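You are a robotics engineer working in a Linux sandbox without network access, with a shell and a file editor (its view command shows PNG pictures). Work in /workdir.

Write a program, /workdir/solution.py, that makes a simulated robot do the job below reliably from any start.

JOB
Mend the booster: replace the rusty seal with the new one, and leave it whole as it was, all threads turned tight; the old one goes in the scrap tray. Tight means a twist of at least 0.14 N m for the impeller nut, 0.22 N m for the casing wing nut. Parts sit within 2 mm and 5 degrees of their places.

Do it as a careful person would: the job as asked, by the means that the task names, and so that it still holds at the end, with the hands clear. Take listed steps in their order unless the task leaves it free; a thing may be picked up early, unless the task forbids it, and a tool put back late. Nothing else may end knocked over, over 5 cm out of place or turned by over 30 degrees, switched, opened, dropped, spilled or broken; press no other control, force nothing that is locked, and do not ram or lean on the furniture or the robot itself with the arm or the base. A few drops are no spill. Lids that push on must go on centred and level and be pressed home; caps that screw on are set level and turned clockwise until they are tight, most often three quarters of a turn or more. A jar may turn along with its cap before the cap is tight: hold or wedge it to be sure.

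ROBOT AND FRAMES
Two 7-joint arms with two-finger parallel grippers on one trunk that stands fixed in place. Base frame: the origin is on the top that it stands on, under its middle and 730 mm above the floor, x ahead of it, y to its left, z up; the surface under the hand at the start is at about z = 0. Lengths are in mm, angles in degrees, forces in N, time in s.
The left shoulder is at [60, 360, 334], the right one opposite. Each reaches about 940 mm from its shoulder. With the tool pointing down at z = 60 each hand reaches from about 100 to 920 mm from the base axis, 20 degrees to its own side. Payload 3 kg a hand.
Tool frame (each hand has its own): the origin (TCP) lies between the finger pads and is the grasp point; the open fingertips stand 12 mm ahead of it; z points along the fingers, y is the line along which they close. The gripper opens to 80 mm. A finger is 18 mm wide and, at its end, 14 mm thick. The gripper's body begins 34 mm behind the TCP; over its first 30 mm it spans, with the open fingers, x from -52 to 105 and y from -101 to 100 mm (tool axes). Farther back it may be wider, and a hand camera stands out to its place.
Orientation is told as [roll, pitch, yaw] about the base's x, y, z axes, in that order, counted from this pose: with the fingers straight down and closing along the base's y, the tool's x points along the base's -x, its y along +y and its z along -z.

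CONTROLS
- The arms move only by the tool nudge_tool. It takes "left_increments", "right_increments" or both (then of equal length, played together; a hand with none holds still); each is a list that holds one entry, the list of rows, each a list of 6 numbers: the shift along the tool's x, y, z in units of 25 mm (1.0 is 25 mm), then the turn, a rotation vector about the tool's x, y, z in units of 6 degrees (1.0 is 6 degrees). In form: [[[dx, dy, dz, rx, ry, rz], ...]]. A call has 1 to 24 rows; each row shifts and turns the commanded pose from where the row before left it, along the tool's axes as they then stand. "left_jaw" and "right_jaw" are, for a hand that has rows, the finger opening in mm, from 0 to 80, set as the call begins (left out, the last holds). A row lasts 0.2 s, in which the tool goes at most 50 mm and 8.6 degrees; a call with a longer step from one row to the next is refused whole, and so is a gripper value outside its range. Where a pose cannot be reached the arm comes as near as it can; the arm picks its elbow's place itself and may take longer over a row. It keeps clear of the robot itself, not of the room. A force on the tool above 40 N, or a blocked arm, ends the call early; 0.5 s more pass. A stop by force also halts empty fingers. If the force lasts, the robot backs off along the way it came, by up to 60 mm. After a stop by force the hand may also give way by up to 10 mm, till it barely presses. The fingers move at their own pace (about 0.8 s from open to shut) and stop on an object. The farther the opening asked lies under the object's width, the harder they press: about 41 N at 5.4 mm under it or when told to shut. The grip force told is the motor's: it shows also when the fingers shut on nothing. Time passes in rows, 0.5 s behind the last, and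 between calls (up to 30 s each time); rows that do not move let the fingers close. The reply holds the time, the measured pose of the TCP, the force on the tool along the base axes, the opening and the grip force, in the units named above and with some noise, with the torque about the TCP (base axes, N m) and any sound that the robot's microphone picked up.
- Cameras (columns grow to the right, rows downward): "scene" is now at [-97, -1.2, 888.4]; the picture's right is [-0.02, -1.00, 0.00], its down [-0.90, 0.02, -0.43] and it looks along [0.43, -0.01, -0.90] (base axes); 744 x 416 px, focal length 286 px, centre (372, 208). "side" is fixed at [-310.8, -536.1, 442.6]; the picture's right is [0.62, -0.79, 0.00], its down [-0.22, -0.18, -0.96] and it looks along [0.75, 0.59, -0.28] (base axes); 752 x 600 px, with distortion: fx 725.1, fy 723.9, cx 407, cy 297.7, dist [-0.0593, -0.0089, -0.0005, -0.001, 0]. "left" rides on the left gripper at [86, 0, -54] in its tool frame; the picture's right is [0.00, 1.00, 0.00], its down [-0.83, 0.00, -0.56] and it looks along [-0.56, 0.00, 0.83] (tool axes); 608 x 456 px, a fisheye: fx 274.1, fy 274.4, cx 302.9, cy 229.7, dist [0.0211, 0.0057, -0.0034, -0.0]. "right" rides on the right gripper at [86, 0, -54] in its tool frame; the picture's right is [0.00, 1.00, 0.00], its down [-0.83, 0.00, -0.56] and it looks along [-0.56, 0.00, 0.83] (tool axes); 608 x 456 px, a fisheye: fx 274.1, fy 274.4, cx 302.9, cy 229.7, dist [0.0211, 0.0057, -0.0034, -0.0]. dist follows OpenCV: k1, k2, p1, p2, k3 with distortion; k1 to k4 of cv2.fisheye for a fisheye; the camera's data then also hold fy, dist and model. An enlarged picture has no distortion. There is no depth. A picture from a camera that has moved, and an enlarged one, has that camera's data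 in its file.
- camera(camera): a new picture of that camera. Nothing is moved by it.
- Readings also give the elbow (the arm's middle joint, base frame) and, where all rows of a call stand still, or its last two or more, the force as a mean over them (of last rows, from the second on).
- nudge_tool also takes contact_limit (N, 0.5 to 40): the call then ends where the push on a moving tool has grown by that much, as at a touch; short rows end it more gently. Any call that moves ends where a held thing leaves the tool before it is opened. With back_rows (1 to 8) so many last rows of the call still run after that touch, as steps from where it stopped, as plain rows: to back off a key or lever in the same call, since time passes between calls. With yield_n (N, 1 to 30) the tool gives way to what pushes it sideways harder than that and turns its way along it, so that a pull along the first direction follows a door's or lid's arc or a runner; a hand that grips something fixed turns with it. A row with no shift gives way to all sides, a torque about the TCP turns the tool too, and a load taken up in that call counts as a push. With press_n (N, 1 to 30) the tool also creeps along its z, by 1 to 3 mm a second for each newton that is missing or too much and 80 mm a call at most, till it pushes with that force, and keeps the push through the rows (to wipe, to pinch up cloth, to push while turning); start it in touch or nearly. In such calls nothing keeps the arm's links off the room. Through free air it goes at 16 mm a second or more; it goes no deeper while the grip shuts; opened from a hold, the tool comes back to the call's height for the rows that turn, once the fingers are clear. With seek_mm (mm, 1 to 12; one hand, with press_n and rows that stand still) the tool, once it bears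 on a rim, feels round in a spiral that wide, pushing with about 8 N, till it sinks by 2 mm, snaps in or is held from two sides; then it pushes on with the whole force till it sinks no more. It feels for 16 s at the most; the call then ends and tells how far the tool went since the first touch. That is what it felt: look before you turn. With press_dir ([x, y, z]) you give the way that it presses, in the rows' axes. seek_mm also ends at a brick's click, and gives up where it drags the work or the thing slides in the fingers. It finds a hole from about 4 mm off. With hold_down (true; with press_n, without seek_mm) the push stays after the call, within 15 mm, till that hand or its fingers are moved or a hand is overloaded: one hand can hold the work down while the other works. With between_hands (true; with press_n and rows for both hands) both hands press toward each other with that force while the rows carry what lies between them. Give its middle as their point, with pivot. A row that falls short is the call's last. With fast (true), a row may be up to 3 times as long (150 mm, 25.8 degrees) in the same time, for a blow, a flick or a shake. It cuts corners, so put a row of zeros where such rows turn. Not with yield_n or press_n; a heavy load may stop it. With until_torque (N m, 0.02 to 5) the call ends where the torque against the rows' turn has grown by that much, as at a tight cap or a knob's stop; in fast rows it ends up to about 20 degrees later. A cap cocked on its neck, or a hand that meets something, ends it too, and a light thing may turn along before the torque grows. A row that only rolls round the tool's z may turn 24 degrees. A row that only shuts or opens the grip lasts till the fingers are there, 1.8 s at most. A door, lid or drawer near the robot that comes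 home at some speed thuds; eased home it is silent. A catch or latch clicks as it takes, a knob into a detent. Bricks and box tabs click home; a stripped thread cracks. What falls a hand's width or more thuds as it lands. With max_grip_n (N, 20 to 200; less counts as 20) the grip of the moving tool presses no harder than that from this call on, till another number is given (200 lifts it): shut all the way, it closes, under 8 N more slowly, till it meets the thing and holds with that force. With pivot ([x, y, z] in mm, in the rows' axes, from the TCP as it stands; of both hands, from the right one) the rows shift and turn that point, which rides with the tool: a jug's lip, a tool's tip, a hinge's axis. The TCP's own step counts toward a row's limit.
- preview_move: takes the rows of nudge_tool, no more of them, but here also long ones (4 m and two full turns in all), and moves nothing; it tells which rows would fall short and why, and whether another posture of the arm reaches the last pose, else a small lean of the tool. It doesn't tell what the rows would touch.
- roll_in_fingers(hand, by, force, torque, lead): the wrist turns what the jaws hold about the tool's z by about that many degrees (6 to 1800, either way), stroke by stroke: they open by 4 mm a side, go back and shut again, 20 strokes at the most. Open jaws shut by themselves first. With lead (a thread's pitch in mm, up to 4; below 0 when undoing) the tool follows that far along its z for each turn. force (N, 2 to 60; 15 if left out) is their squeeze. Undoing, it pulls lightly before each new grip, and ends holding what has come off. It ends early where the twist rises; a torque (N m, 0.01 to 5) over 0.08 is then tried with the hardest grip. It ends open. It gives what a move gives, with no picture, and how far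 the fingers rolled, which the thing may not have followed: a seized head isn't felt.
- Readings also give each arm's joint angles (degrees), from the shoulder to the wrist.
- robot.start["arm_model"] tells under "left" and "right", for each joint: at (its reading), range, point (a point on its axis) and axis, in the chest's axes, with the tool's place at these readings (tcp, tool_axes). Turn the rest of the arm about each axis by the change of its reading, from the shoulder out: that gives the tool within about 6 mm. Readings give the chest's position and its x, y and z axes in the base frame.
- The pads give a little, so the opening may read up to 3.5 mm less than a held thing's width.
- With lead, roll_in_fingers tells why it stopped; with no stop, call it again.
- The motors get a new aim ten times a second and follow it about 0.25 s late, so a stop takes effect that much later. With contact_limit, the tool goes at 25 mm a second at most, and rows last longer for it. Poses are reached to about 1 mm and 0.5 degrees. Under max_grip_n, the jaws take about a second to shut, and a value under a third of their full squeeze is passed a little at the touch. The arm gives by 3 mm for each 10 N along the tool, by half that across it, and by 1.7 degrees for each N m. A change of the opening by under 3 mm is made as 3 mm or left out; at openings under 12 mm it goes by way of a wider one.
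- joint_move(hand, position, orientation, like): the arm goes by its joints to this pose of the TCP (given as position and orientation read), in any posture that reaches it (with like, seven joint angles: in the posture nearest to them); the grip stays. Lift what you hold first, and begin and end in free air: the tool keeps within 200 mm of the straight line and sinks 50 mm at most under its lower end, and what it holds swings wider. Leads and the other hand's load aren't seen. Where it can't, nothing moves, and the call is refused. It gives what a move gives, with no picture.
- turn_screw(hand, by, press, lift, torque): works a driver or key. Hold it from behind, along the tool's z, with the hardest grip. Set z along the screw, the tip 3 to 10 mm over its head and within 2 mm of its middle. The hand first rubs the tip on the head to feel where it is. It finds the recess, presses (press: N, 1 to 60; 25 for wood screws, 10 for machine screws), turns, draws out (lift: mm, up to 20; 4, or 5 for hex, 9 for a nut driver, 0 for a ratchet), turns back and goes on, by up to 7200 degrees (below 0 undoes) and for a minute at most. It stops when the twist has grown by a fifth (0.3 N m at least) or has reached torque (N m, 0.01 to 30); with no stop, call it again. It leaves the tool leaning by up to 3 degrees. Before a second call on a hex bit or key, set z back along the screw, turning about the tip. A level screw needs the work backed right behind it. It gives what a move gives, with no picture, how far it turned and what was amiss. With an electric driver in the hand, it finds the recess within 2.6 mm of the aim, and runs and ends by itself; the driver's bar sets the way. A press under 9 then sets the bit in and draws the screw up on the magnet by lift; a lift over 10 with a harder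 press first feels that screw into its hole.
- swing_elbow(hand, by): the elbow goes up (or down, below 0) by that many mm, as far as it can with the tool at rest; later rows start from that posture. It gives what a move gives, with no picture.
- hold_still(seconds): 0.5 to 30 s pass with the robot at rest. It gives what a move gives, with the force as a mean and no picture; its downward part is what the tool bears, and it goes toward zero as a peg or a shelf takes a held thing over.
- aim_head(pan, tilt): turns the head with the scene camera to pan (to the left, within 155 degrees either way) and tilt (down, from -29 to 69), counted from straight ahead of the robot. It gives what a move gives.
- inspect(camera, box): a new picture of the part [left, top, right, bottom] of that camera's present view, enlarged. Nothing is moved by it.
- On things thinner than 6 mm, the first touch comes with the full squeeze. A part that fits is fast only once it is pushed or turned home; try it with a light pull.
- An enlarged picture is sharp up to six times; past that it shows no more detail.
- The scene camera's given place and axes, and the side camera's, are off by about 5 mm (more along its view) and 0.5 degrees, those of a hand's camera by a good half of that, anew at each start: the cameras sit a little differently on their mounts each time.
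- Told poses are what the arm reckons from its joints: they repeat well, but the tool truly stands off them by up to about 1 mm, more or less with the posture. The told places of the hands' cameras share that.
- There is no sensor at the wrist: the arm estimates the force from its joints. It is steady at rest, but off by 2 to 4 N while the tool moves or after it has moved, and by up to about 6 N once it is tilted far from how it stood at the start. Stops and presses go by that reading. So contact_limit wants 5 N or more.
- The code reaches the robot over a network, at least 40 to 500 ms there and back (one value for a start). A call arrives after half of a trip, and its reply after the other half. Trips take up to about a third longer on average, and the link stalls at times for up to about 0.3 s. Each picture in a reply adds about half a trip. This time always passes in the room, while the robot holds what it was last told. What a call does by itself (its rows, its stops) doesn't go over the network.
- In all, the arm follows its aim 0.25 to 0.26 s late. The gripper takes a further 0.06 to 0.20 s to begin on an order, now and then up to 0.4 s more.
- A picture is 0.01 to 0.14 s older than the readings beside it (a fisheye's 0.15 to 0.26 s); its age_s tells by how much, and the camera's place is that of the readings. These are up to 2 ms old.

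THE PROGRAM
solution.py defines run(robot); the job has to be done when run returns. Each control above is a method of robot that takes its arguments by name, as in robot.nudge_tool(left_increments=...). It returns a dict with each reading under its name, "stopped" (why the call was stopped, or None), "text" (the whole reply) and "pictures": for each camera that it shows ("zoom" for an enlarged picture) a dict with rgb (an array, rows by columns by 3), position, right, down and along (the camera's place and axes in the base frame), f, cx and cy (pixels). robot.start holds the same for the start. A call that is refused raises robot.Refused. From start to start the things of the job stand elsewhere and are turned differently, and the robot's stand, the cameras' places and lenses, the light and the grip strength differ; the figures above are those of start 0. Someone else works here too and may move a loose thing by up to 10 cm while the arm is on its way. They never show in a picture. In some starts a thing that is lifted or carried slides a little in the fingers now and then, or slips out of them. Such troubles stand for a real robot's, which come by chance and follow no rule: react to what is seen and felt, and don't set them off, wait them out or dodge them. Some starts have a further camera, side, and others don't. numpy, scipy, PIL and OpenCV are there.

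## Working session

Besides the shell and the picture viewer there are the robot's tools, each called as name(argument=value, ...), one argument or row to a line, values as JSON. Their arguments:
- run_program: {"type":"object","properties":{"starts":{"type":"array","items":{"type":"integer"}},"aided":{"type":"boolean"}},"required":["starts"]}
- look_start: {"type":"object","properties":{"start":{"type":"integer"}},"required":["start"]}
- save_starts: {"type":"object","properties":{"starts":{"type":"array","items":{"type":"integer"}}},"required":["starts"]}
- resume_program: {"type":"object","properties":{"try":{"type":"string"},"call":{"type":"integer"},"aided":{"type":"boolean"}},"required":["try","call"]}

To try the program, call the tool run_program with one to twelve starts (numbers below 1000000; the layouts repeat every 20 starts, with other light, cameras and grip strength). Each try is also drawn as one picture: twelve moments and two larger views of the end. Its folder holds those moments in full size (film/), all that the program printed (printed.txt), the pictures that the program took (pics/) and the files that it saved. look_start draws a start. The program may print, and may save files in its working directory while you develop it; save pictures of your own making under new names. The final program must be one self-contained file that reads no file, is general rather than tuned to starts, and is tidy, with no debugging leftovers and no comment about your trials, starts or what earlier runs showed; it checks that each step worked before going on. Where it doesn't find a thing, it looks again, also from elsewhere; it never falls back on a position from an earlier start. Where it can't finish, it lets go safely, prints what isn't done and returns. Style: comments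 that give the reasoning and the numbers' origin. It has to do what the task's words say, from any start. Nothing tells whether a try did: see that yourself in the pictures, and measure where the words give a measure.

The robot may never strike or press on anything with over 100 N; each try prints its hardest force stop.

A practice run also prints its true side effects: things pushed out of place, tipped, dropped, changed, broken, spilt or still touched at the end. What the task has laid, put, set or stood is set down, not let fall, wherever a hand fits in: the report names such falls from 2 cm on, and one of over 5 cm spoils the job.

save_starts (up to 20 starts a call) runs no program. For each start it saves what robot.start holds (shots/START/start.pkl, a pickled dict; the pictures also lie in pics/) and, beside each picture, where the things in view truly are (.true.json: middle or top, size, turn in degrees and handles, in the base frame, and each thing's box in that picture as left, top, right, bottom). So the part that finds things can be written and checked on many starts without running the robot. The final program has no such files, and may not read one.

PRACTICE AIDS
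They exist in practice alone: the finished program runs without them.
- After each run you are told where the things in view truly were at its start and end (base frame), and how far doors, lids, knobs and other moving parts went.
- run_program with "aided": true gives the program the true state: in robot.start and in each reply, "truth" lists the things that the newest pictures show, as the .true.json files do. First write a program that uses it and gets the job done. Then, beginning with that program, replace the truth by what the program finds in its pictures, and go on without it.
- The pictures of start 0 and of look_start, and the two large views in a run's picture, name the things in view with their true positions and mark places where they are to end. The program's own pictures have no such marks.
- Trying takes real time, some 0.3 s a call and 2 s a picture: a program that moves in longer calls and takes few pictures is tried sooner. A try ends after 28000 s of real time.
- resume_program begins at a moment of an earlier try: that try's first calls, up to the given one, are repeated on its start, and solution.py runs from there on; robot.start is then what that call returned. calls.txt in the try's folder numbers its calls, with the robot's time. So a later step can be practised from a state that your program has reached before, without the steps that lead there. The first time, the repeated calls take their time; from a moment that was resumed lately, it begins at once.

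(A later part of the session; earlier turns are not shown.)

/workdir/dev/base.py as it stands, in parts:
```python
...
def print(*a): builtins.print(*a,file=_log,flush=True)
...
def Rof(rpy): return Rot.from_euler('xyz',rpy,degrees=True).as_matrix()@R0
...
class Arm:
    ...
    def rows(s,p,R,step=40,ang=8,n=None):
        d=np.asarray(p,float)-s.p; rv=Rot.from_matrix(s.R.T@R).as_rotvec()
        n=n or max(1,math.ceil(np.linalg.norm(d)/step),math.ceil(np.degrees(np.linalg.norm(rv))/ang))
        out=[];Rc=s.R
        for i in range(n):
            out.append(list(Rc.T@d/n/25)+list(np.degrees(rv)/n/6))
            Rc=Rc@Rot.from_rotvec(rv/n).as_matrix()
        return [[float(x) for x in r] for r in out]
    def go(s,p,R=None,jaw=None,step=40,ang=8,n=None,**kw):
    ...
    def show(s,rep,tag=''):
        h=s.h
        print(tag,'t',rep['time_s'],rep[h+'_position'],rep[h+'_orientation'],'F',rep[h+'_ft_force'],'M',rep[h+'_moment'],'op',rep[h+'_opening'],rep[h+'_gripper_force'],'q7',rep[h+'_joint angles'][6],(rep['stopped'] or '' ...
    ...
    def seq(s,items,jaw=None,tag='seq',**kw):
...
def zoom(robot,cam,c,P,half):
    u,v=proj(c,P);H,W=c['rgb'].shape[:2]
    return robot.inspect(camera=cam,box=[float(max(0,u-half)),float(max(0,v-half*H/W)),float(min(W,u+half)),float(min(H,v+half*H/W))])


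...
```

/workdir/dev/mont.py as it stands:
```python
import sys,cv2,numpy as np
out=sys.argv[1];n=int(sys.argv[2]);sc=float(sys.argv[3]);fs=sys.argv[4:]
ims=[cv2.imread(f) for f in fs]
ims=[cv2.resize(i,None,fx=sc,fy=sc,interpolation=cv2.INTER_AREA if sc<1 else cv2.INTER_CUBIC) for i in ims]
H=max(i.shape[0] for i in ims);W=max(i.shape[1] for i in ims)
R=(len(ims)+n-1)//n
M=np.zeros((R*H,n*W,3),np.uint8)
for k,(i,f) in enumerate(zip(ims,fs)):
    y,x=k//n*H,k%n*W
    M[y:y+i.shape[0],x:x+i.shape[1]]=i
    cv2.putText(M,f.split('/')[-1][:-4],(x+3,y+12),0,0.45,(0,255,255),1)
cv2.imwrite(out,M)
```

resume_program(
  try="006_start9",
  call=131,
  aided=true,
)

```text
start 9: the program ran to its end; ended at 500 s after 80 calls; force stops 5, the hardest at 96 N; side effects: none; picture: runs/007_start9/film.png
truly, at the start (base frame, mm): new seal middle [253.0, 170.0, 8.0], turned -162.0 degrees; blue booster casing middle [244.0, 40.0, 116.0], turned -90.0 degrees; impeller nut middle [255.0, 40.0, 125.0], turned -90.0 degrees; casing wing nut middle [255.0, 98.0, 137.0], turned -90.0 degrees; casing wing nut middle [255.0, -18.0, 137.0], turned -90.0 degrees; scrap tray top [253.0, -102.0, 4.0], turned 93.0 degrees; booster pump leaflet middle [546.0, -22.0, 133.0], turned -89.0 degrees
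truly, at the end (base frame, mm): new seal middle [253.0, 170.0, 8.0], turned -162.0 degrees; white seal spacer middle [340.0, -160.0, 5.0], turned -90.0 degrees; closed pump impeller middle [391.0, -128.0, 6.0], turned -88.0 degrees; blue booster casing middle [408.0, -340.0, 34.0], turned -90.0 degrees; impeller nut middle [321.0, -252.0, 7.0], turned 0.0 degrees; casing wing nut middle [370.0, -250.0, 10.0], turned -63.0 degrees; casing wing nut middle [370.0, -200.0, 10.0], turned -85.0 degrees; rusty seal middle [252.0, -102.0, 12.0], turned -90.0 degrees; scrap tray top [253.0, -102.0, 4.0], turned 93.0 degrees; scrap tray middle [253.0, -102.0, 13.0], turned 93.0 degrees; booster pump leaflet middle [553.0, -21.0, 133.0], turned -88.0 degrees
```

```bash
cd /workdir; D=$(ls -d runs/* | tail -1); echo $D; grep -vE "^seq|^turn[0-9] |leaflet|tray" $D/log.txt | cut -c1-200 | sed -e 's/M \[[^]]*\]//' -e 's/q7.*stopped/stopped/' -e 's/q7.*//' | grep -vE "^go.* 200.?\] t" | uniq | tail -100; ls $D/pics | grep png | tr '\n' ' '
```

```text
runs/007_start9
go [255.  40. 140.] t 391.3 [255.1, 40.3, 140.6] [-0.2, 0.0, 90.0] F [0.9, -0.4, 1.7]  op 74.9 0.1 
go [255.  40. 140.] t 392.4 [255.2, 39.9, 140.3] [-0.3, 0.0, 90.0] F [0.8, -0.3, 1.8]  op 74.9 0.0 
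go [255.  40. 140.] t 393.4 [255.1, 39.9, 139.1] [0.2, 0.0, 90.0] F [0.7, -0.1, 1.5]  op 74.9 0.1 
go [255.  40. 140.] t 394.5 [254.0, 40.0, 140.4] [0.2, 0.0, 90.0] F [1.6, -0.5, 0.6]  op 74.9 0.1 
go [255.  40. 119.] t 396.0 [255.1, 40.1, 119.7] [0.2, 0.0, 90.0] F [0.6, -0.2, 2.4]  op 74.9 0.1 
jaw 0 t 397.7 [254.9, 40.0, 119.5] [0.2, 0.0, 90.0] F [0.7, -0.3, 2.5]  op 57.4 36.9 
go [255.  40. 149.] t 400.6 [254.4, 39.7, 149.2] [0.2, 0.0, 90.0] F [0.1, 0.1, -1.8]  op 57.4 36.8 
go [255.  40. 179.] t 401.7 [254.5, 39.7, 179.3] [0.2, 0.0, 90.0] F [0.9, 0.1, -1.5]  op 57.4 37.5 
    T new seal [253.0, 170.0, 8.0] [28.0, 28.0, 16.0] yaw -162.0 tilt 0 [0.0, 16.0]
    T white seal spacer [255.0, 40.0, 103.0] [22.0, 22.0, 9.0] yaw -90.0 tilt 0 [98.0, 107.0]
    T closed pump impeller [255.0, 40.0, 173.0] [58.0, 58.0, 12.0] yaw -90.0 tilt 0 [167.0, 179.0]
    T impeller nut [321.0, -252.0, 7.0] [19.0, 22.0, 13.0] yaw 0.0 tilt 0 [0.0, 13.0]
    T rusty seal [255.0, 40.0, 90.0] [28.0, 28.0, 16.0] yaw -90.0 tilt 0 [82.0, 98.0]
    T new seal [253.0, 170.0, 8.0] [28.0, 28.0, 16.0] yaw -162.0 tilt 0 [0.0, 16.0]
    T white seal spacer [255.0, 40.0, 103.0] [22.0, 22.0, 9.0] yaw -90.0 tilt 0 [98.0, 107.0]
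    T closed pump impeller [255.0, 40.0, 173.0] [58.0, 58.0, 12.0] yaw -90.0 tilt 0 [167.0, 179.0]
    T impeller nut [321.0, -252.0, 7.0] [19.0, 22.0, 13.0] yaw 0.0 tilt 0 [0.0, 13.0]
    T rusty seal [255.0, 40.0, 90.0] [28.0, 28.0, 16.0] yaw -90.0 tilt 0 [82.0, 98.0]
go [ 390. -130.  179.] t 405.5 [389.5, -128.8, 179.1] [0.2, 0.0, 90.0] F [-0.2, -0.9, 0.8]  op 57.4 36.6 
go [ 390.  -130.    18.5] t 407.4 [388.4, -128.2, 18.7] [-0.4, -0.1, 90.1] F [-1.5, 1.7, -2.1]  op 57.4 37.2 
go [ 390.  -130.     9.5] t 409.4 [389.7, -129.4, 14.5] [0.2, 0.0, 90.0] F [0.7, 0.1, -0.4]  op 57.4 37.1 stopped in row 6 (right hand): the force on the tool changed by
jaw 75 t 410.7 [388.8, -129.3, 14.7] [0.2, 0.0, 90.0] F [1.6, -0.2, 0.6]  op 75.6 0.1 
go [255.  40. 170.] t 415.5 [255.1, 39.8, 170.0] [0.1, -0.2, 90.0] F [0.5, 0.6, 0.7]  op 39.5 0.1 
go [255.  40. 150.] t 417.3 [253.7, 39.1, 150.5] [0.1, -0.2, 90.0] F [1.2, 0.3, 1.2]  op 39.5 0.0 
    T new seal [253.0, 170.0, 8.0] [28.0, 28.0, 16.0] yaw -162.0 tilt 0 [0.0, 16.0]
    T white seal spacer [255.0, 40.0, 103.0] [22.0, 22.0, 9.0] yaw -90.0 tilt 0 [98.0, 107.0]
    T rusty seal [255.0, 40.0, 90.0] [28.0, 28.0, 16.0] yaw -90.0 tilt 0 [82.0, 98.0]
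    T new seal [253.0, 170.0, 8.0] [28.0, 28.0, 16.0] yaw -162.0 tilt 0 [0.0, 16.0]
    T white seal spacer [255.0, 40.0, 103.0] [22.0, 22.0, 9.0] yaw -90.0 tilt 0 [98.0, 107.0]
    T rusty seal [255.0, 40.0, 90.0] [28.0, 28.0, 16.0] yaw -90.0 tilt 0 [82.0, 98.0]
go [255.  40. 112.] t 419.9 [254.2, 40.1, 112.1] [0.1, -0.1, 90.0] F [0.7, 0.2, 1.3]  op 39.5 0.1 
jaw 0 t 421.4 [254.5, 39.8, 111.9] [0.1, -0.2, 90.0] F [0.0, 0.1, 1.0]  op 20.9 37.3 
go [255.  40. 147.] t 424.7 [254.3, 39.5, 146.7] [0.1, -0.2, 90.1] F [0.0, -0.4, -1.4]  op 20.9 37.1 
go [255.  40. 172.] t 425.8 [253.6, 39.5, 172.2] [0.1, -0.2, 90.0] F [-0.1, -1.0, -1.4]  op 20.9 37.0 
    T new seal [253.0, 170.0, 8.0] [28.0, 28.0, 16.0] yaw -162.0 tilt 0 [0.0, 16.0]
    T white seal spacer [254.0, 40.0, 163.0] [22.0, 22.0, 9.0] yaw -90.0 tilt 0 [158.0, 167.0]
    T rusty seal [255.0, 40.0, 90.0] [28.0, 28.0, 16.0] yaw -90.0 tilt 0 [82.0, 98.0]
    T new seal [253.0, 170.0, 8.0] [28.0, 28.0, 16.0] yaw -162.0 tilt 0 [0.0, 16.0]
    T white seal spacer [254.0, 40.0, 163.0] [22.0, 22.0, 9.0] yaw -90.0 tilt 0 [158.0, 167.0]
    T rusty seal [255.0, 40.0, 90.0] [28.0, 28.0, 16.0] yaw -90.0 tilt 0 [82.0, 98.0]
go [ 340. -160.  172.] t 428.9 [339.1, -160.3, 171.9] [0.0, -0.2, 90.0] F [-0.9, 0.8, 0.9]  op 20.9 36.9 
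go [ 340 -160   20] t 431.0 [340.2, -160.1, 19.5] [-0.2, 0.0, 90.0] F [1.1, 0.3, 1.0]  op 20.9 36.8 
go [ 340 -160   11] t 433.4 [339.9, -160.0, 13.9] [-0.2, 0.0, 90.0] F [1.6, 0.8, 2.1]  op 20.9 37.3 stopped in row 8 (right hand): the force on the tool changed by as muc
jaw 40 t 434.9 [339.9, -160.0, 13.9] [-0.2, 0.0, 90.0] F [1.8, 0.8, 1.9]  op 39.9 0.1 
go [255.  40. 170.] t 439.6 [253.8, 40.4, 170.0] [0.0, 0.1, 90.0] F [0.7, -0.9, 0.9]  op 42.9 0.1 
go [255.  40. 150.] t 440.7 [254.3, 39.5, 150.1] [0.3, 0.0, 89.9] F [0.2, -0.2, 1.8]  op 42.9 0.0 
    T new seal [253.0, 170.0, 8.0] [28.0, 28.0, 16.0] yaw -162.0 tilt 0 [0.0, 16.0]
    T rusty seal [255.0, 40.0, 90.0] [28.0, 28.0, 16.0] yaw -90.0 tilt 0 [82.0, 98.0]
    T new seal [253.0, 170.0, 8.0] [28.0, 28.0, 16.0] yaw -162.0 tilt 0 [0.0, 16.0]
    T rusty seal [255.0, 40.0, 90.0] [28.0, 28.0, 16.0] yaw -90.0 tilt 0 [82.0, 98.0]
go [255.  40. 101.] t 443.6 [254.7, 39.2, 101.3] [0.2, -0.1, 90.0] F [1.3, -0.5, 2.2]  op 42.9 0.0 
jaw 0 t 445.1 [254.7, 39.2, 101.0] [0.2, -0.1, 89.9] F [1.6, -0.5, 2.3]  op 27.0 37.2 
go [255.  40. 105.] t 446.3 [254.6, 39.6, 102.9] [0.2, 0.0, 89.9] F [2.8, -3.0, -6.0]  op 27.0 37.6 
go [255.  40. 109.] t 447.6 [254.6, 39.4, 107.3] [0.2, -0.1, 90.0] F [1.9, -0.7, -6.3]  op 27.0 36.9 
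go [255.  40. 113.] t 448.9 [254.6, 39.6, 111.6] [0.2, 0.0, 89.9] F [0.8, -2.8, -7.5]  op 27.0 36.6 
go [255.  40. 148.] t 452.2 [253.7, 39.4, 147.8] [0.2, -0.1, 90.0] F [0.7, 0.1, -1.1]  op 27.0 37.0 
go [255.  40. 173.] t 453.3 [255.0, 39.2, 173.1] [0.2, -0.1, 89.9] F [0.5, -0.1, -1.0]  op 27.0 37.2 
    T new seal [253.0, 170.0, 8.0] [28.0, 28.0, 16.0] yaw -162.0 tilt 0 [0.0, 16.0]
    T rusty seal [255.0, 40.0, 162.0] [28.0, 28.0, 16.0] yaw -90.0 tilt 0 [154.0, 170.0]
    T new seal [253.0, 170.0, 8.0] [28.0, 28.0, 16.0] yaw -162.0 tilt 0 [0.0, 16.0]
    T rusty seal [255.0, 40.0, 162.0] [28.0, 28.0, 16.0] yaw -90.0 tilt 0 [154.0, 170.0]
go [ 253. -102.  173.] t 456.0 [252.3, -101.9, 172.8] [0.2, -0.1, 90.0] F [1.0, 0.8, -0.1]  op 27.0 36.8 
go [ 253 -102   29] t 457.9 [252.7, -102.4, 28.5] [0.1, 0.0, 90.0] F [0.8, -0.2, 1.8]  op 27.0 37.3 
go [ 253 -102   20] t 460.5 [252.0, -102.5, 22.9] [0.1, 0.0, 90.0] F [1.3, 0.1, 2.4]  op 27.0 36.8 stopped in row 8 (right hand): the force on the tool changed by as much 
jaw 40 t 461.9 [252.0, -102.5, 22.9] [0.1, 0.0, 90.0] F [1.6, 0.1, 2.2]  op 39.9 0.0 
go [255.  40. 150.] t 467.9 [255.0, 39.6, 150.2] [0.1, 0.1, 90.0] F [1.1, -0.4, 0.9]  op 39.9 0.0 
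    T new seal [253.0, 170.0, 8.0] [28.0, 28.0, 16.0] yaw -162.0 tilt 0 [0.0, 16.0]
    T rusty seal [252.0, -102.0, 12.0] [28.0, 28.0, 16.0] yaw -90.0 tilt 0 [4.0, 20.0]
    T new seal [253.0, 170.0, 8.0] [28.0, 28.0, 16.0] yaw -162.0 tilt 0 [0.0, 16.0]
    T rusty seal [252.0, -102.0, 12.0] [28.0, 28.0, 16.0] yaw -90.0 tilt 0 [4.0, 20.0]
go [253 170  60] t 474.4 [253.1, 169.7, 63.4] [-0.1, 0.7, 89.8] F [-1.2, -3.0, 8.8]  op 42.9 0.0 
    T new seal [253.0, 170.0, 8.0] [28.0, 28.0, 16.0] yaw -162.0 tilt 0 [0.0, 16.0]
    T rusty seal [252.0, -102.0, 12.0] [28.0, 28.0, 16.0] yaw -90.0 tilt 0 [4.0, 20.0]
go [253. 170.  40.] t 476.1 [253.6, 169.7, 63.0] [-0.5, 1.0, 89.4] F [0.9, -0.8, 1.7]  op 42.9 0.0 stopped in row 1 (right hand): the force on the tool passed its limit a
go [253. 170.  40.] t 477.2 [253.7, 168.1, 60.8] [-1.0, 2.2, 88.8] F [1.5, -0.4, 1.2]  op 42.9 0.0 stopped in row 1 (right hand): the force on the tool passed its limit at
go [253. 170.  40.] t 478.4 [252.5, 168.1, 61.2] [-0.9, 2.3, 89.0] F [0.6, -0.2, 1.2]  op 42.9 0.1 stopped in row 1 (right hand): the force on the tool passed its limit at
go [253. 170.  40.] t 479.7 [252.0, 167.9, 60.7] [-1.4, 2.3, 88.5] F [1.3, 0.0, 0.0]  op 42.9 0.0 stopped in row 1 (right hand): the force on the tool passed its limit a
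go [253 170  19] t 481.6 [268.9, 165.5, 65.8] [-4.5, 2.3, 82.1] F [-0.4, -0.2, 0.8]  op 42.9 0.0 stopped in row 3 (right hand): the force on the tool passed its limit at 7
jaw 0 t 483.2 [266.8, 165.4, 63.7] [-4.2, 2.2, 82.9] F [0.2, -0.2, 0.9]  op 0.0 28.7 
go [253 170 180] t 484.6 [250.5, 169.8, 178.4] [-4.2, 2.1, 82.9] F [1.6, 0.1, -0.1]  op 0.0 29.0 
go [255.  40. 180.] t 486.3 [253.9, 39.8, 178.2] [-4.1, 2.0, 83.0] F [0.7, 0.7, 0.1]  op 0.0 28.8 
go [255.  40. 155.] t 487.4 [254.9, 40.1, 155.0] [-4.8, 2.8, 81.9] F [0.6, -0.3, 1.3]  op 0.0 28.2 
    T new seal [253.0, 170.0, 8.0] [28.0, 28.0, 16.0] yaw -162.0 tilt 0 [0.0, 16.0]
    T rusty seal [252.0, -102.0, 12.0] [28.0, 28.0, 16.0] yaw -90.0 tilt 0 [4.0, 20.0]
    T new seal [253.0, 170.0, 8.0] [28.0, 28.0, 16.0] yaw -162.0 tilt 0 [0.0, 16.0]
    T rusty seal [252.0, -102.0, 12.0] [28.0, 28.0, 16.0] yaw -90.0 tilt 0 [4.0, 20.0]
go [255.  40. 145.] t 490.3 [255.1, 40.2, 145.3] [-4.8, 2.7, 81.9] F [0.9, 0.0, 1.1]  op 0.0 29.0 
go [255.  40. 130.] t 491.9 [255.3, 40.0, 140.7] [-4.8, 2.7, 81.9] F [0.9, -0.6, 1.6]  op 0.0 28.8 stopped in row 4 (right hand): the force on the tool changed by as much 
go [255.  40. 110.] t 493.2 [255.2, 40.0, 140.7] [-4.8, 2.7, 81.9] F [0.3, -1.5, 3.6]  op 0.0 28.9 stopped in row 2 (right hand): the force on the tool changed by as much 
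go [255.  40.  96.] t 494.9 [255.2, 40.0, 140.7] [-4.8, 2.7, 81.9] F [0.5, -0.8, 2.1]  op 0.0 28.4 stopped in row 4 (right hand): the force on the tool changed by as much a
    T new seal [253.0, 170.0, 8.0] [28.0, 28.0, 16.0] yaw -162.0 tilt 0 [0.0, 16.0]
    T rusty seal [252.0, -102.0, 12.0] [28.0, 28.0, 16.0] yaw -90.0 tilt 0 [4.0, 20.0]
    T new seal [253.0, 170.0, 8.0] [28.0, 28.0, 16.0] yaw -162.0 tilt 0 [0.0, 16.0]
    T rusty seal [252.0, -102.0, 12.0] [28.0, 28.0, 16.0] yaw -90.0 tilt 0 [4.0, 20.0]
jaw 42 t 497.4 [255.2, 40.0, 140.7] [-4.8, 2.7, 81.9] F [1.0, -0.6, 0.9]  op 42.6 0.0 
go [255.  40. 160.] t 498.5 [255.3, 39.6, 160.5] [-4.8, 2.6, 81.9] F [1.0, 0.2, -1.6]  op 42.6 0.1 
    T new seal [253.0, 170.0, 8.0] [28.0, 28.0, 16.0] yaw -162.0 tilt 0 [0.0, 16.0]
    T rusty seal [252.0, -102.0, 12.0] [28.0, 28.0, 16.0] yaw -90.0 tilt 0 [4.0, 20.0]
    T new seal [253.0, 170.0, 8.0] [28.0, 28.0, 16.0] yaw -162.0 tilt 0 [0.0, 16.0]
    T rusty seal [252.0, -102.0, 12.0] [28.0, 28.0, 16.0] yaw -90.0 tilt 0 [4.0, 20.0]
168_zoom.png 169_side.png 179_zoom.png 180_zoom.png 189_zoom.png 190_zoom.png 195_zoom.png 196_zoom.png 205_zoom.png 206_zoom.png 215_zoom.png 216_zoom.png 224_zoom.png 225_zoom.png 229_zoom.png 240_zoom.png 241_zoom.png 246_zoom.png 247_zoom.png 250_zoom.png 251_zoom.png 252_zoom.png 
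```

```bash
cd /workdir; P=runs/007_start9/pics; python3 dev/mont.py /tmp/m.png 4 0.7 $P/180_zoom.png $P/190_zoom.png $P/196_zoom.png $P/206_zoom.png $P/216_zoom.png $P/224_zoom.png $P/225_zoom.png $P/229_zoom.png
```

```text
(no output)
```

View /tmp/m.png

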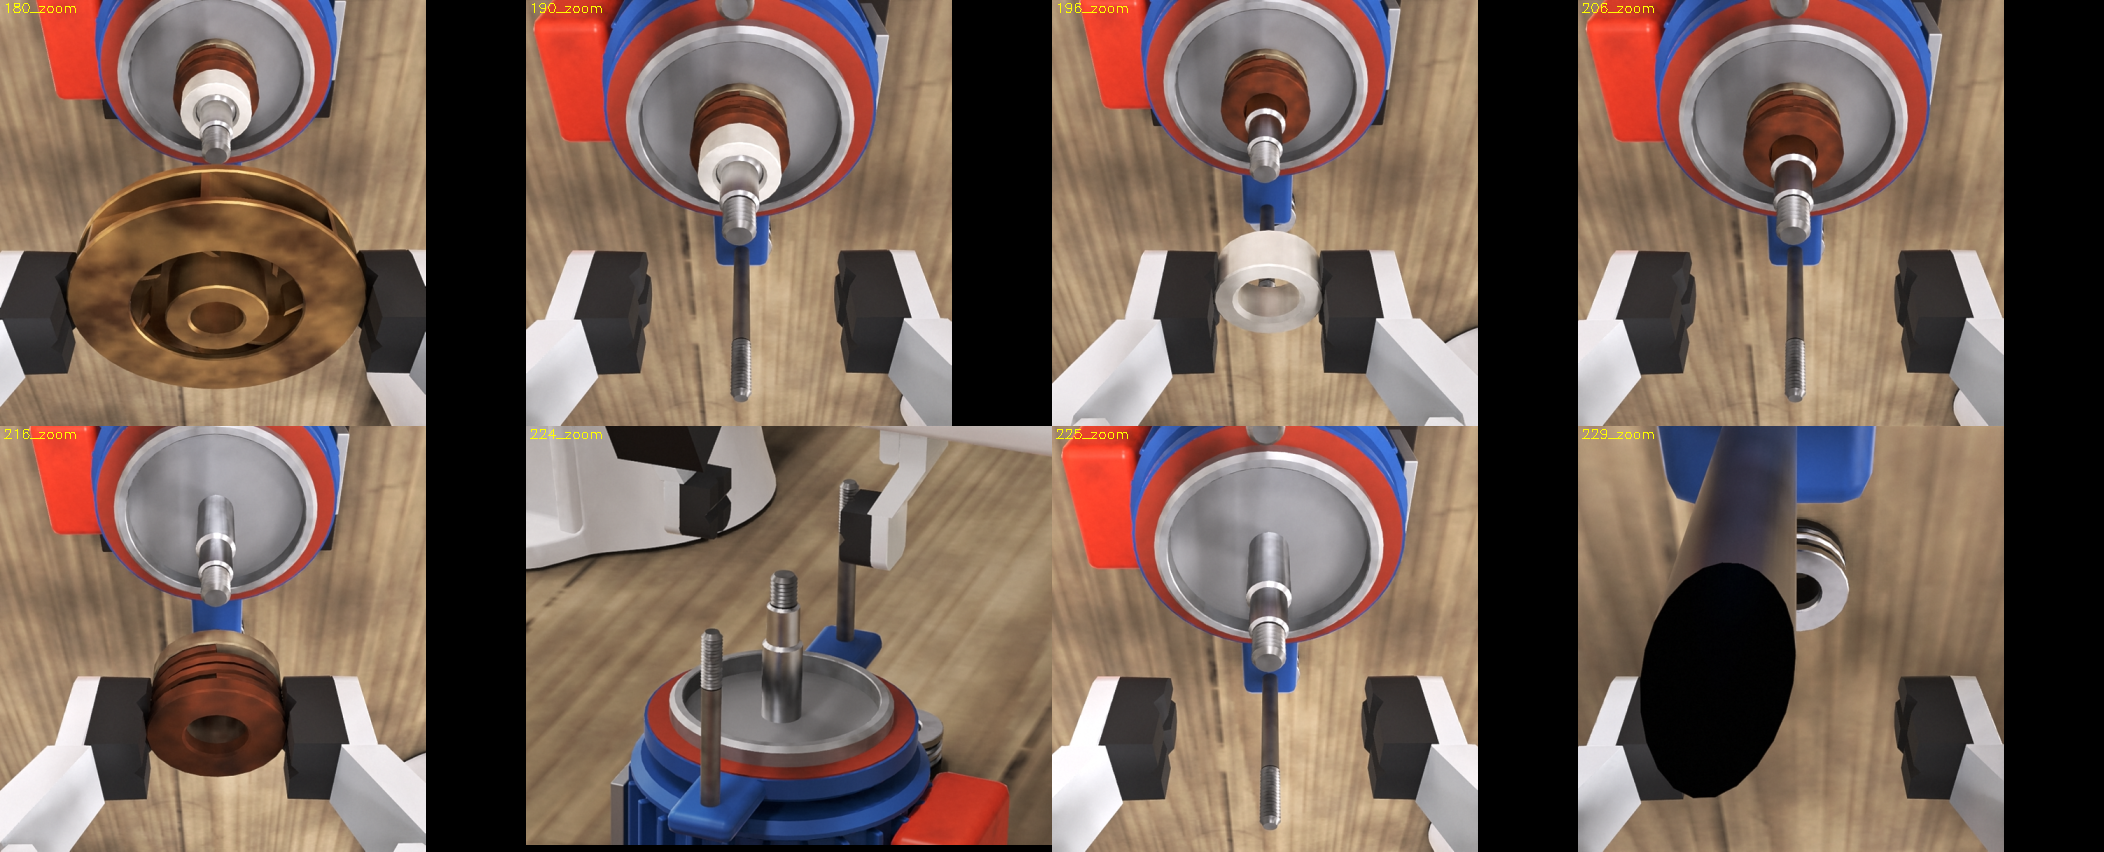

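View /workdir/runs/007_start9/film.png

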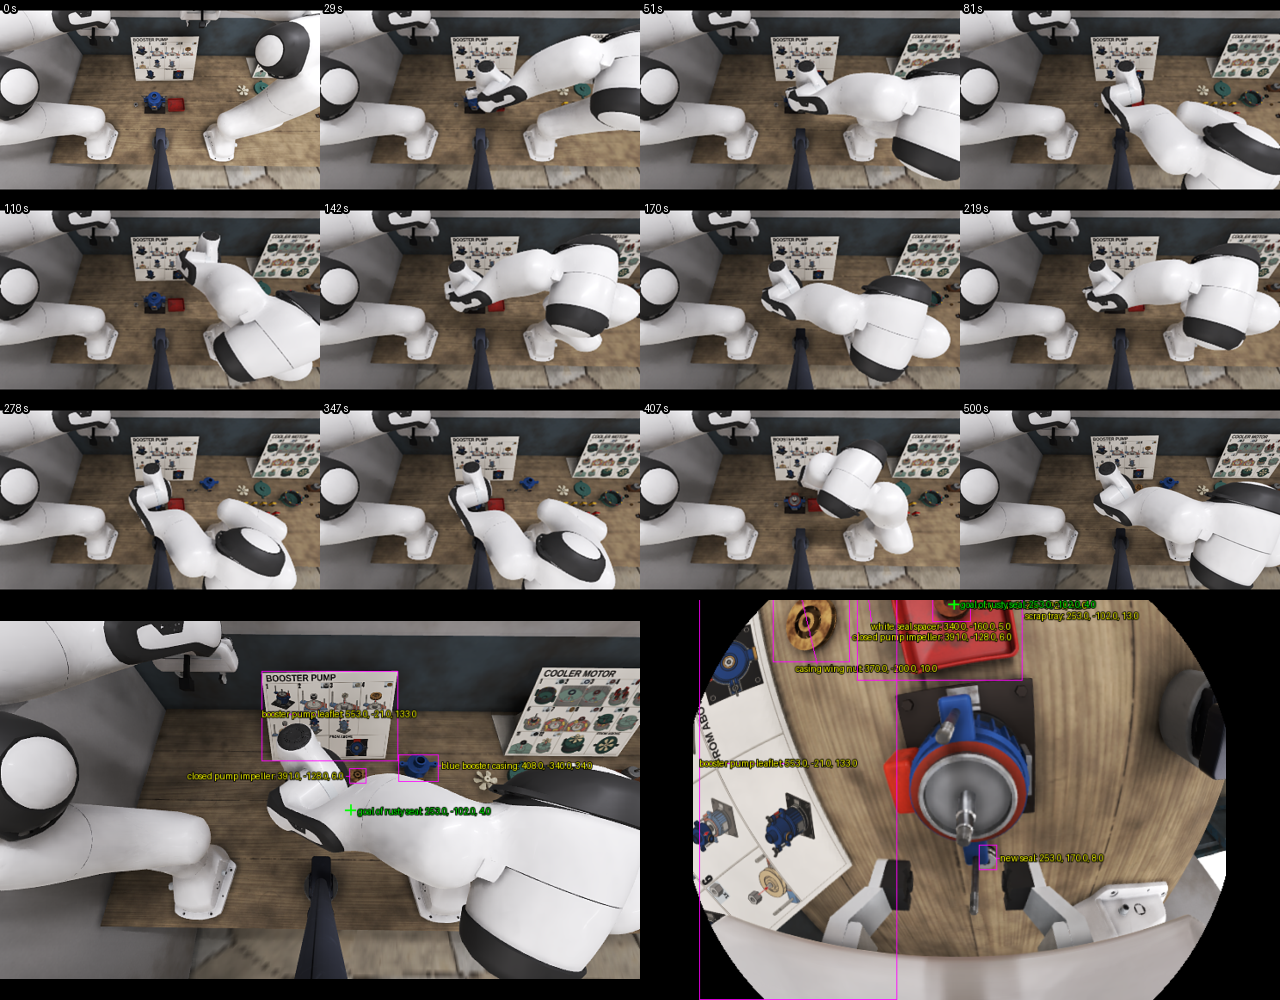

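```bash
cd /workdir
grep -n "" runs/007_start9/calls.txt | sed -n '1,2p;128,134p;183,196p' | tr '\n' ';'; python3 -c "
import importlib
for m in ['torch','sklearn','matplotlib','numba','skimage','mujoco']:
    try: importlib.import_module(m); print(m,'yes')
    except Exception as e: print(m,'no')
import cv2,scipy,numpy,sys;print(cv2.__version__,scipy.__version__,numpy.__version__,sys.version)"
```

```text
1:1 1.9 s nudge_tool;2:2 4.4 s nudge_tool;128:128 381.7 s nudge_tool;129:129 385.4 s nudge_tool;130:130 385.8 s inspect;131:131 386.3 s inspect;132:132 386.8 s camera;133:133 390.2 s nudge_tool;134:134 391.3 s nudge_tool;183:183 467.9 s nudge_tool;184:184 468.3 s inspect;185:185 468.8 s inspect;186:186 470.3 s nudge_tool;187:187 472.7 s nudge_tool;188:188 474.4 s nudge_tool;189:189 474.7 s inspect;190:190 476.1 s nudge_tool;191:191 477.2 s nudge_tool;192:192 478.4 s nudge_tool;193:193 479.7 s nudge_tool;194:194 481.6 s nudge_tool;195:195 483.2 s nudge_tool;196:196 484.6 s nudge_tool;torch no
sklearn no
matplotlib no
numba no
skimage no
mujoco yes
4.12.0 1.16.1 2.3.5 3.13.15 (main, Aug  5 2026, 12:25:43) [GCC 15.3.0]
```

```bash
cd /workdir; cat dev/base.py > solution.py; cat >> solution.py <<'E'
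def run(robot):
    A=Arm(robot,'right'); L=Arm(robot,'left'); side=robot.start['pictures']['side']
    C=np.array([255.,40,0])
    L.go([480,440,540])
    A.go([400,-100,380],Rof([0,0,30]))
    A.go(C+[0,0,230],Rof([0,0,90]))
    for i in range(4): A.seq([('w',1)],tag='still')
    for i in range(8): A.go(A.p+[0.3,0,0])
    for i in range(8): A.go(A.p+[-0.3,0,0])
    for i in range(5): A.go(A.p+[0,0,-3],step=1)
    for i in range(2): r=robot.hold_still(seconds=2);A.show(r,'hold')
    for i in range(3):
        A.go(A.p+[0,0,30]); A.go(A.p-[0,0,30])
    print(A.last['right_joint angles'],A.last['right_elbow'])
    r=robot.swing_elbow(hand='right',by=200);A.show(r,'swing');print(r['right_joint angles'],r['right_elbow'])
    r=robot.preview_move(right_increments=[A.rows([150,-100,60],Rof([0,0,90]),n=2)]);print({k:v for k,v in r.items() if k!='truth'})
    r=robot.preview_move(right_increments=[A.rows([350,-100,60],Rof([0,0,90]),n=1)]);print({k:v for k,v in r.items() if k!='truth'})
    # the hand seen from the side camera
    A.go([330,-150,230],Rof([0,0,128]))
    r=zoom(robot,'side',side,[330,-150,330],170)
    A.go([330,-150,230],Rof([0,0,38]))
    r=zoom(robot,'side',side,[330,-150,330],170)
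    # probe the back of the hand against the casing's right lug/wing nut: wing tip at y=-36.5 (z 142), lug at y=-27.5
    for z in (100,75,45,20):
        A.go([255,-130,230],Rof([0,0,90]),jaw=30) if z==100 else None
        if z<45: break
        A.go([255,-130,z],step=20)
        A.go([255,-55,z],step=1.5,contact_limit=5)
        r=zoom(robot,'side',side,[255,-50,z+50],130)
        A.go([255,-130,z])
E
```

```text
(no output)
```

run_program(
  starts=[9],
)

```text
start 9: the program ran to its end; ended at 94 s after 59 calls; force stops 0; side effects: none; picture: runs/008_start9/film.png
truly, at the start (base frame, mm): new seal middle [253.0, 170.0, 8.0], turned -162.0 degrees; blue booster casing middle [244.0, 40.0, 116.0], turned -90.0 degrees; impeller nut middle [255.0, 40.0, 125.0], turned -90.0 degrees; casing wing nut middle [255.0, 98.0, 137.0], turned -90.0 degrees; casing wing nut middle [255.0, -18.0, 137.0], turned -90.0 degrees; scrap tray top [253.0, -102.0, 4.0], turned 93.0 degrees; booster pump leaflet middle [546.0, -22.0, 133.0], turned -89.0 degrees
truly, at the end (base frame, mm): new seal middle [253.0, 170.0, 8.0], turned -162.0 degrees; blue booster casing middle [244.0, 40.0, 116.0], turned -90.0 degrees; impeller nut middle [255.0, 40.0, 125.0], turned -90.0 degrees; casing wing nut middle [255.0, 98.0, 137.0], turned -90.0 degrees; casing wing nut middle [255.0, -18.0, 137.0], turned -90.0 degrees; scrap tray top [253.0, -102.0, 4.0], turned 93.0 degrees; scrap tray middle [253.0, -102.0, 13.0], turned 93.0 degrees; booster pump leaflet middle [546.0, -22.0, 133.0], turned -89.0 degrees
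```

```bash
cd /workdir; D=$(ls -d runs/* | tail -1); echo $D; cat $D/log.txt | cut -c1-600 | sed -e 's/M \[[^]]*\]//' -e 's/op .*stopped in/stopped/' -e 's/ op [0-9].*//' ; python3 dev/mont.py /tmp/m.png 3 0.8 $D/pics/*zoom.png
```

```text
runs/008_start9
go [480 440 540] t 1.9 [479.4, 440.1, 540.4] [-0.1, 0.0, -0.1] F [-0.2, -0.5, 0.1] 
go [ 400 -100  380] t 4.0 [399.3, -99.8, 379.6] [-0.1, -0.3, 30.1] F [1.1, 0.0, 0.0] 
go [255.  40. 230.] t 6.5 [254.5, 40.1, 229.7] [-0.2, 0.2, 90.1] F [0.3, 0.4, 0.4] 
still t 7.6 [254.9, 39.8, 230.1] [-0.2, 0.1, 89.8] F [0.1, 0.5, 0.2] 
still t 8.6 [254.9, 39.9, 230.0] [-0.1, 0.1, 89.8] F [0.1, 0.5, 0.3] 
still t 9.7 [254.9, 39.8, 230.0] [-0.1, 0.1, 89.8] F [0.2, 0.6, 0.3] 
still t 10.8 [254.9, 39.8, 230.0] [-0.1, 0.1, 89.8] F [0.3, 0.6, 0.1] 
go [255.3  40.  230. ] t 11.8 [254.9, 39.8, 230.0] [-0.2, 0.1, 89.8] F [0.2, 0.6, 0.3] 
go [255.6  40.  230. ] t 12.9 [255.8, 39.9, 230.1] [-0.1, 0.1, 89.8] F [-0.3, 0.4, 0.2] 
go [255.9  40.  230. ] t 13.9 [255.8, 39.9, 230.1] [-0.2, 0.1, 89.8] F [-0.2, 0.4, 0.1] 
go [256.2  40.  230. ] t 15.0 [255.8, 40.0, 230.1] [-0.1, 0.1, 89.8] F [-0.3, 0.4, 0.3] 
go [256.5  40.  230. ] t 16.0 [256.9, 39.9, 229.8] [-0.1, 0.1, 89.8] F [-0.8, 0.7, 0.2] 
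go [256.8  40.  230. ] t 17.1 [256.9, 39.9, 229.9] [-0.1, 0.1, 89.8] F [-0.8, 0.6, 0.2] 
go [257.1  40.  230. ] t 18.2 [256.9, 39.9, 229.9] [-0.1, 0.1, 89.8] F [-0.9, 0.7, 0.1] 
go [257.4  40.  230. ] t 19.3 [256.9, 39.9, 229.9] [-0.1, 0.1, 89.8] F [-0.8, 0.8, 0.2] 
go [257.1  40.  230. ] t 20.4 [256.9, 39.9, 229.9] [-0.1, 0.1, 89.8] F [-0.9, 0.7, 0.2] 
go [256.8  40.  230. ] t 21.4 [256.9, 39.9, 229.9] [-0.1, 0.1, 89.8] F [-0.9, 0.8, 0.2] 
go [256.5  40.  230. ] t 22.6 [256.9, 39.9, 229.9] [-0.1, 0.1, 89.8] F [-0.9, 0.7, 0.2] 
go [256.2  40.  230. ] t 23.6 [255.8, 40.0, 230.0] [-0.2, 0.1, 89.8] F [0.1, 0.8, 0.1] 
go [255.9  40.  230. ] t 24.7 [255.8, 40.0, 230.0] [-0.1, 0.1, 89.8] F [0.0, 0.7, 0.0] 
go [255.6  40.  230. ] t 25.9 [255.8, 40.0, 230.0] [-0.1, 0.1, 89.8] F [0.1, 0.7, 0.0] 
go [255.3  40.  230. ] t 27.0 [255.8, 40.0, 230.0] [-0.1, 0.1, 89.8] F [0.1, 0.6, 0.0] 
go [255.  40. 230.] t 28.1 [255.1, 39.9, 229.9] [-0.2, 0.1, 89.8] F [0.5, 0.6, -0.4] 
go [255.  40. 227.] t 29.6 [254.9, 40.0, 226.7] [-0.1, 0.1, 89.8] F [0.4, 0.6, 0.9] 
go [255.  40. 224.] t 31.2 [255.0, 40.2, 223.9] [-0.1, 0.1, 89.8] F [0.2, 1.2, 1.7] 
go [255.  40. 221.] t 32.6 [255.2, 40.3, 221.2] [-0.1, 0.1, 89.8] F [-0.1, 1.3, 1.4] 
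go [255.  40. 218.] t 34.1 [255.0, 40.4, 217.8] [-0.2, 0.1, 89.8] F [-0.2, 1.0, 2.2] 
go [255.  40. 215.] t 35.6 [255.1, 40.8, 215.1] [-0.1, 0.1, 89.8] F [-0.4, 1.2, 2.7] 
hold t 38.4 [255.1, 40.7, 215.2] [-0.1, 0.1, 89.8] F [-0.5, 1.3, 2.8] 
hold t 41.3 [255.1, 40.7, 215.2] [-0.1, 0.1, 89.8] F [-0.4, 1.3, 2.7] 
go [255.  40. 245.] t 42.4 [254.9, 40.3, 245.3] [-0.2, 0.0, 89.8] F [-0.4, 1.2, -1.1] 
go [255.  40. 215.] t 43.5 [255.3, 40.6, 215.4] [-0.1, 0.1, 89.8] F [-0.4, 0.4, 1.6] 
go [255.  40. 245.] t 44.5 [255.0, 39.9, 245.8] [-0.2, 0.0, 89.8] F [0.1, 2.2, -2.0] 
go [255.  40. 215.] t 45.6 [255.3, 40.4, 215.4] [-0.1, 0.1, 89.8] F [0.4, 1.1, 1.5] 
go [255.  40. 245.] t 46.8 [254.8, 39.5, 245.3] [-0.2, 0.0, 89.8] F [0.1, 0.1, -1.1] 
go [255.  40. 215.] t 47.8 [255.1, 40.1, 215.2] [-0.2, 0.1, 89.9] F [-0.2, 1.8, 1.3] 
[40.1, -7.7, 24.2, 146.0, 4.5, 41.2, -29.2] [63.1, -312.9, 657.0]
swing t 49.0 [255.0, 39.7, 215.1] [-0.2, 0.1, 89.9] F [-0.2, 1.9, 1.2] 
[40.1, -7.8, 24.2, 146.1, 4.6, 41.1, -29.2] [62.0, -314.1, 657.0]
{'stopped': None, 'text': 'every row is in reach', 'every row is in reach': '', 'pictures': {}}
{'stopped': None, 'text': 'every row is in reach', 'every row is in reach': '', 'pictures': {}}
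go [ 330 -150  230] t 52.0 [329.8, -150.3, 230.2] [0.1, -0.2, 128.2] F [0.5, 2.5, 0.6] 
go [ 330 -150  230] t 55.9 [330.4, -150.2, 230.1] [0.3, 0.0, 38.0] F [-0.6, 1.2, 0.1] 
go [ 255 -130  230] t 58.8 [254.8, -130.3, 229.9] [0.0, 0.0, 90.0] F [0.6, 0.7, 0.8] 
go [ 255 -130  100] t 61.1 [254.9, -130.1, 99.5] [0.0, 0.0, 90.1] F [-0.5, 0.2, 1.7] 
go [255 -55 100] t 69.0 [254.5, -86.7, 99.8] [0.0, -0.2, 90.1] F [-1.2, -1.3, 0.7]  stopped row 7 (right hand): the force on the tool changed by as much as was asked; the comma 
go [ 255 -130  100] t 70.9 [255.1, -129.5, 100.5] [0.0, -0.2, 90.0] F [0.0, 2.7, 0.0] 
go [ 255 -130   75] t 72.2 [255.3, -129.8, 75.8] [0.0, 0.0, 90.1] F [-0.3, 0.7, 1.7] 
go [255 -55  75] t 80.0 [254.9, -87.8, 74.7] [0.0, -0.3, 90.0] F [-0.2, -2.1, 0.4]  stopped row 7 (right hand): the force on the tool changed by as much as was asked; the comma 
go [ 255 -130   75] t 81.7 [255.4, -129.3, 75.5] [0.0, -0.2, 90.1] F [-0.1, 1.7, 0.4] 
go [ 255 -130   45] t 83.0 [255.6, -130.0, 46.0] [0.0, 0.0, 90.0] F [-0.1, 0.9, 1.9] 
go [255 -55  45] t 92.0 [255.2, -79.0, 45.5] [0.0, -0.3, 90.0] F [0.6, -2.8, 0.7]  stopped row 13 (right hand): the force on the tool changed by as much as was asked; the comm 
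go [ 255 -130   45] t 93.8 [255.2, -129.7, 45.9] [0.0, -0.2, 90.0] F [0.3, 2.0, 0.4] 
```

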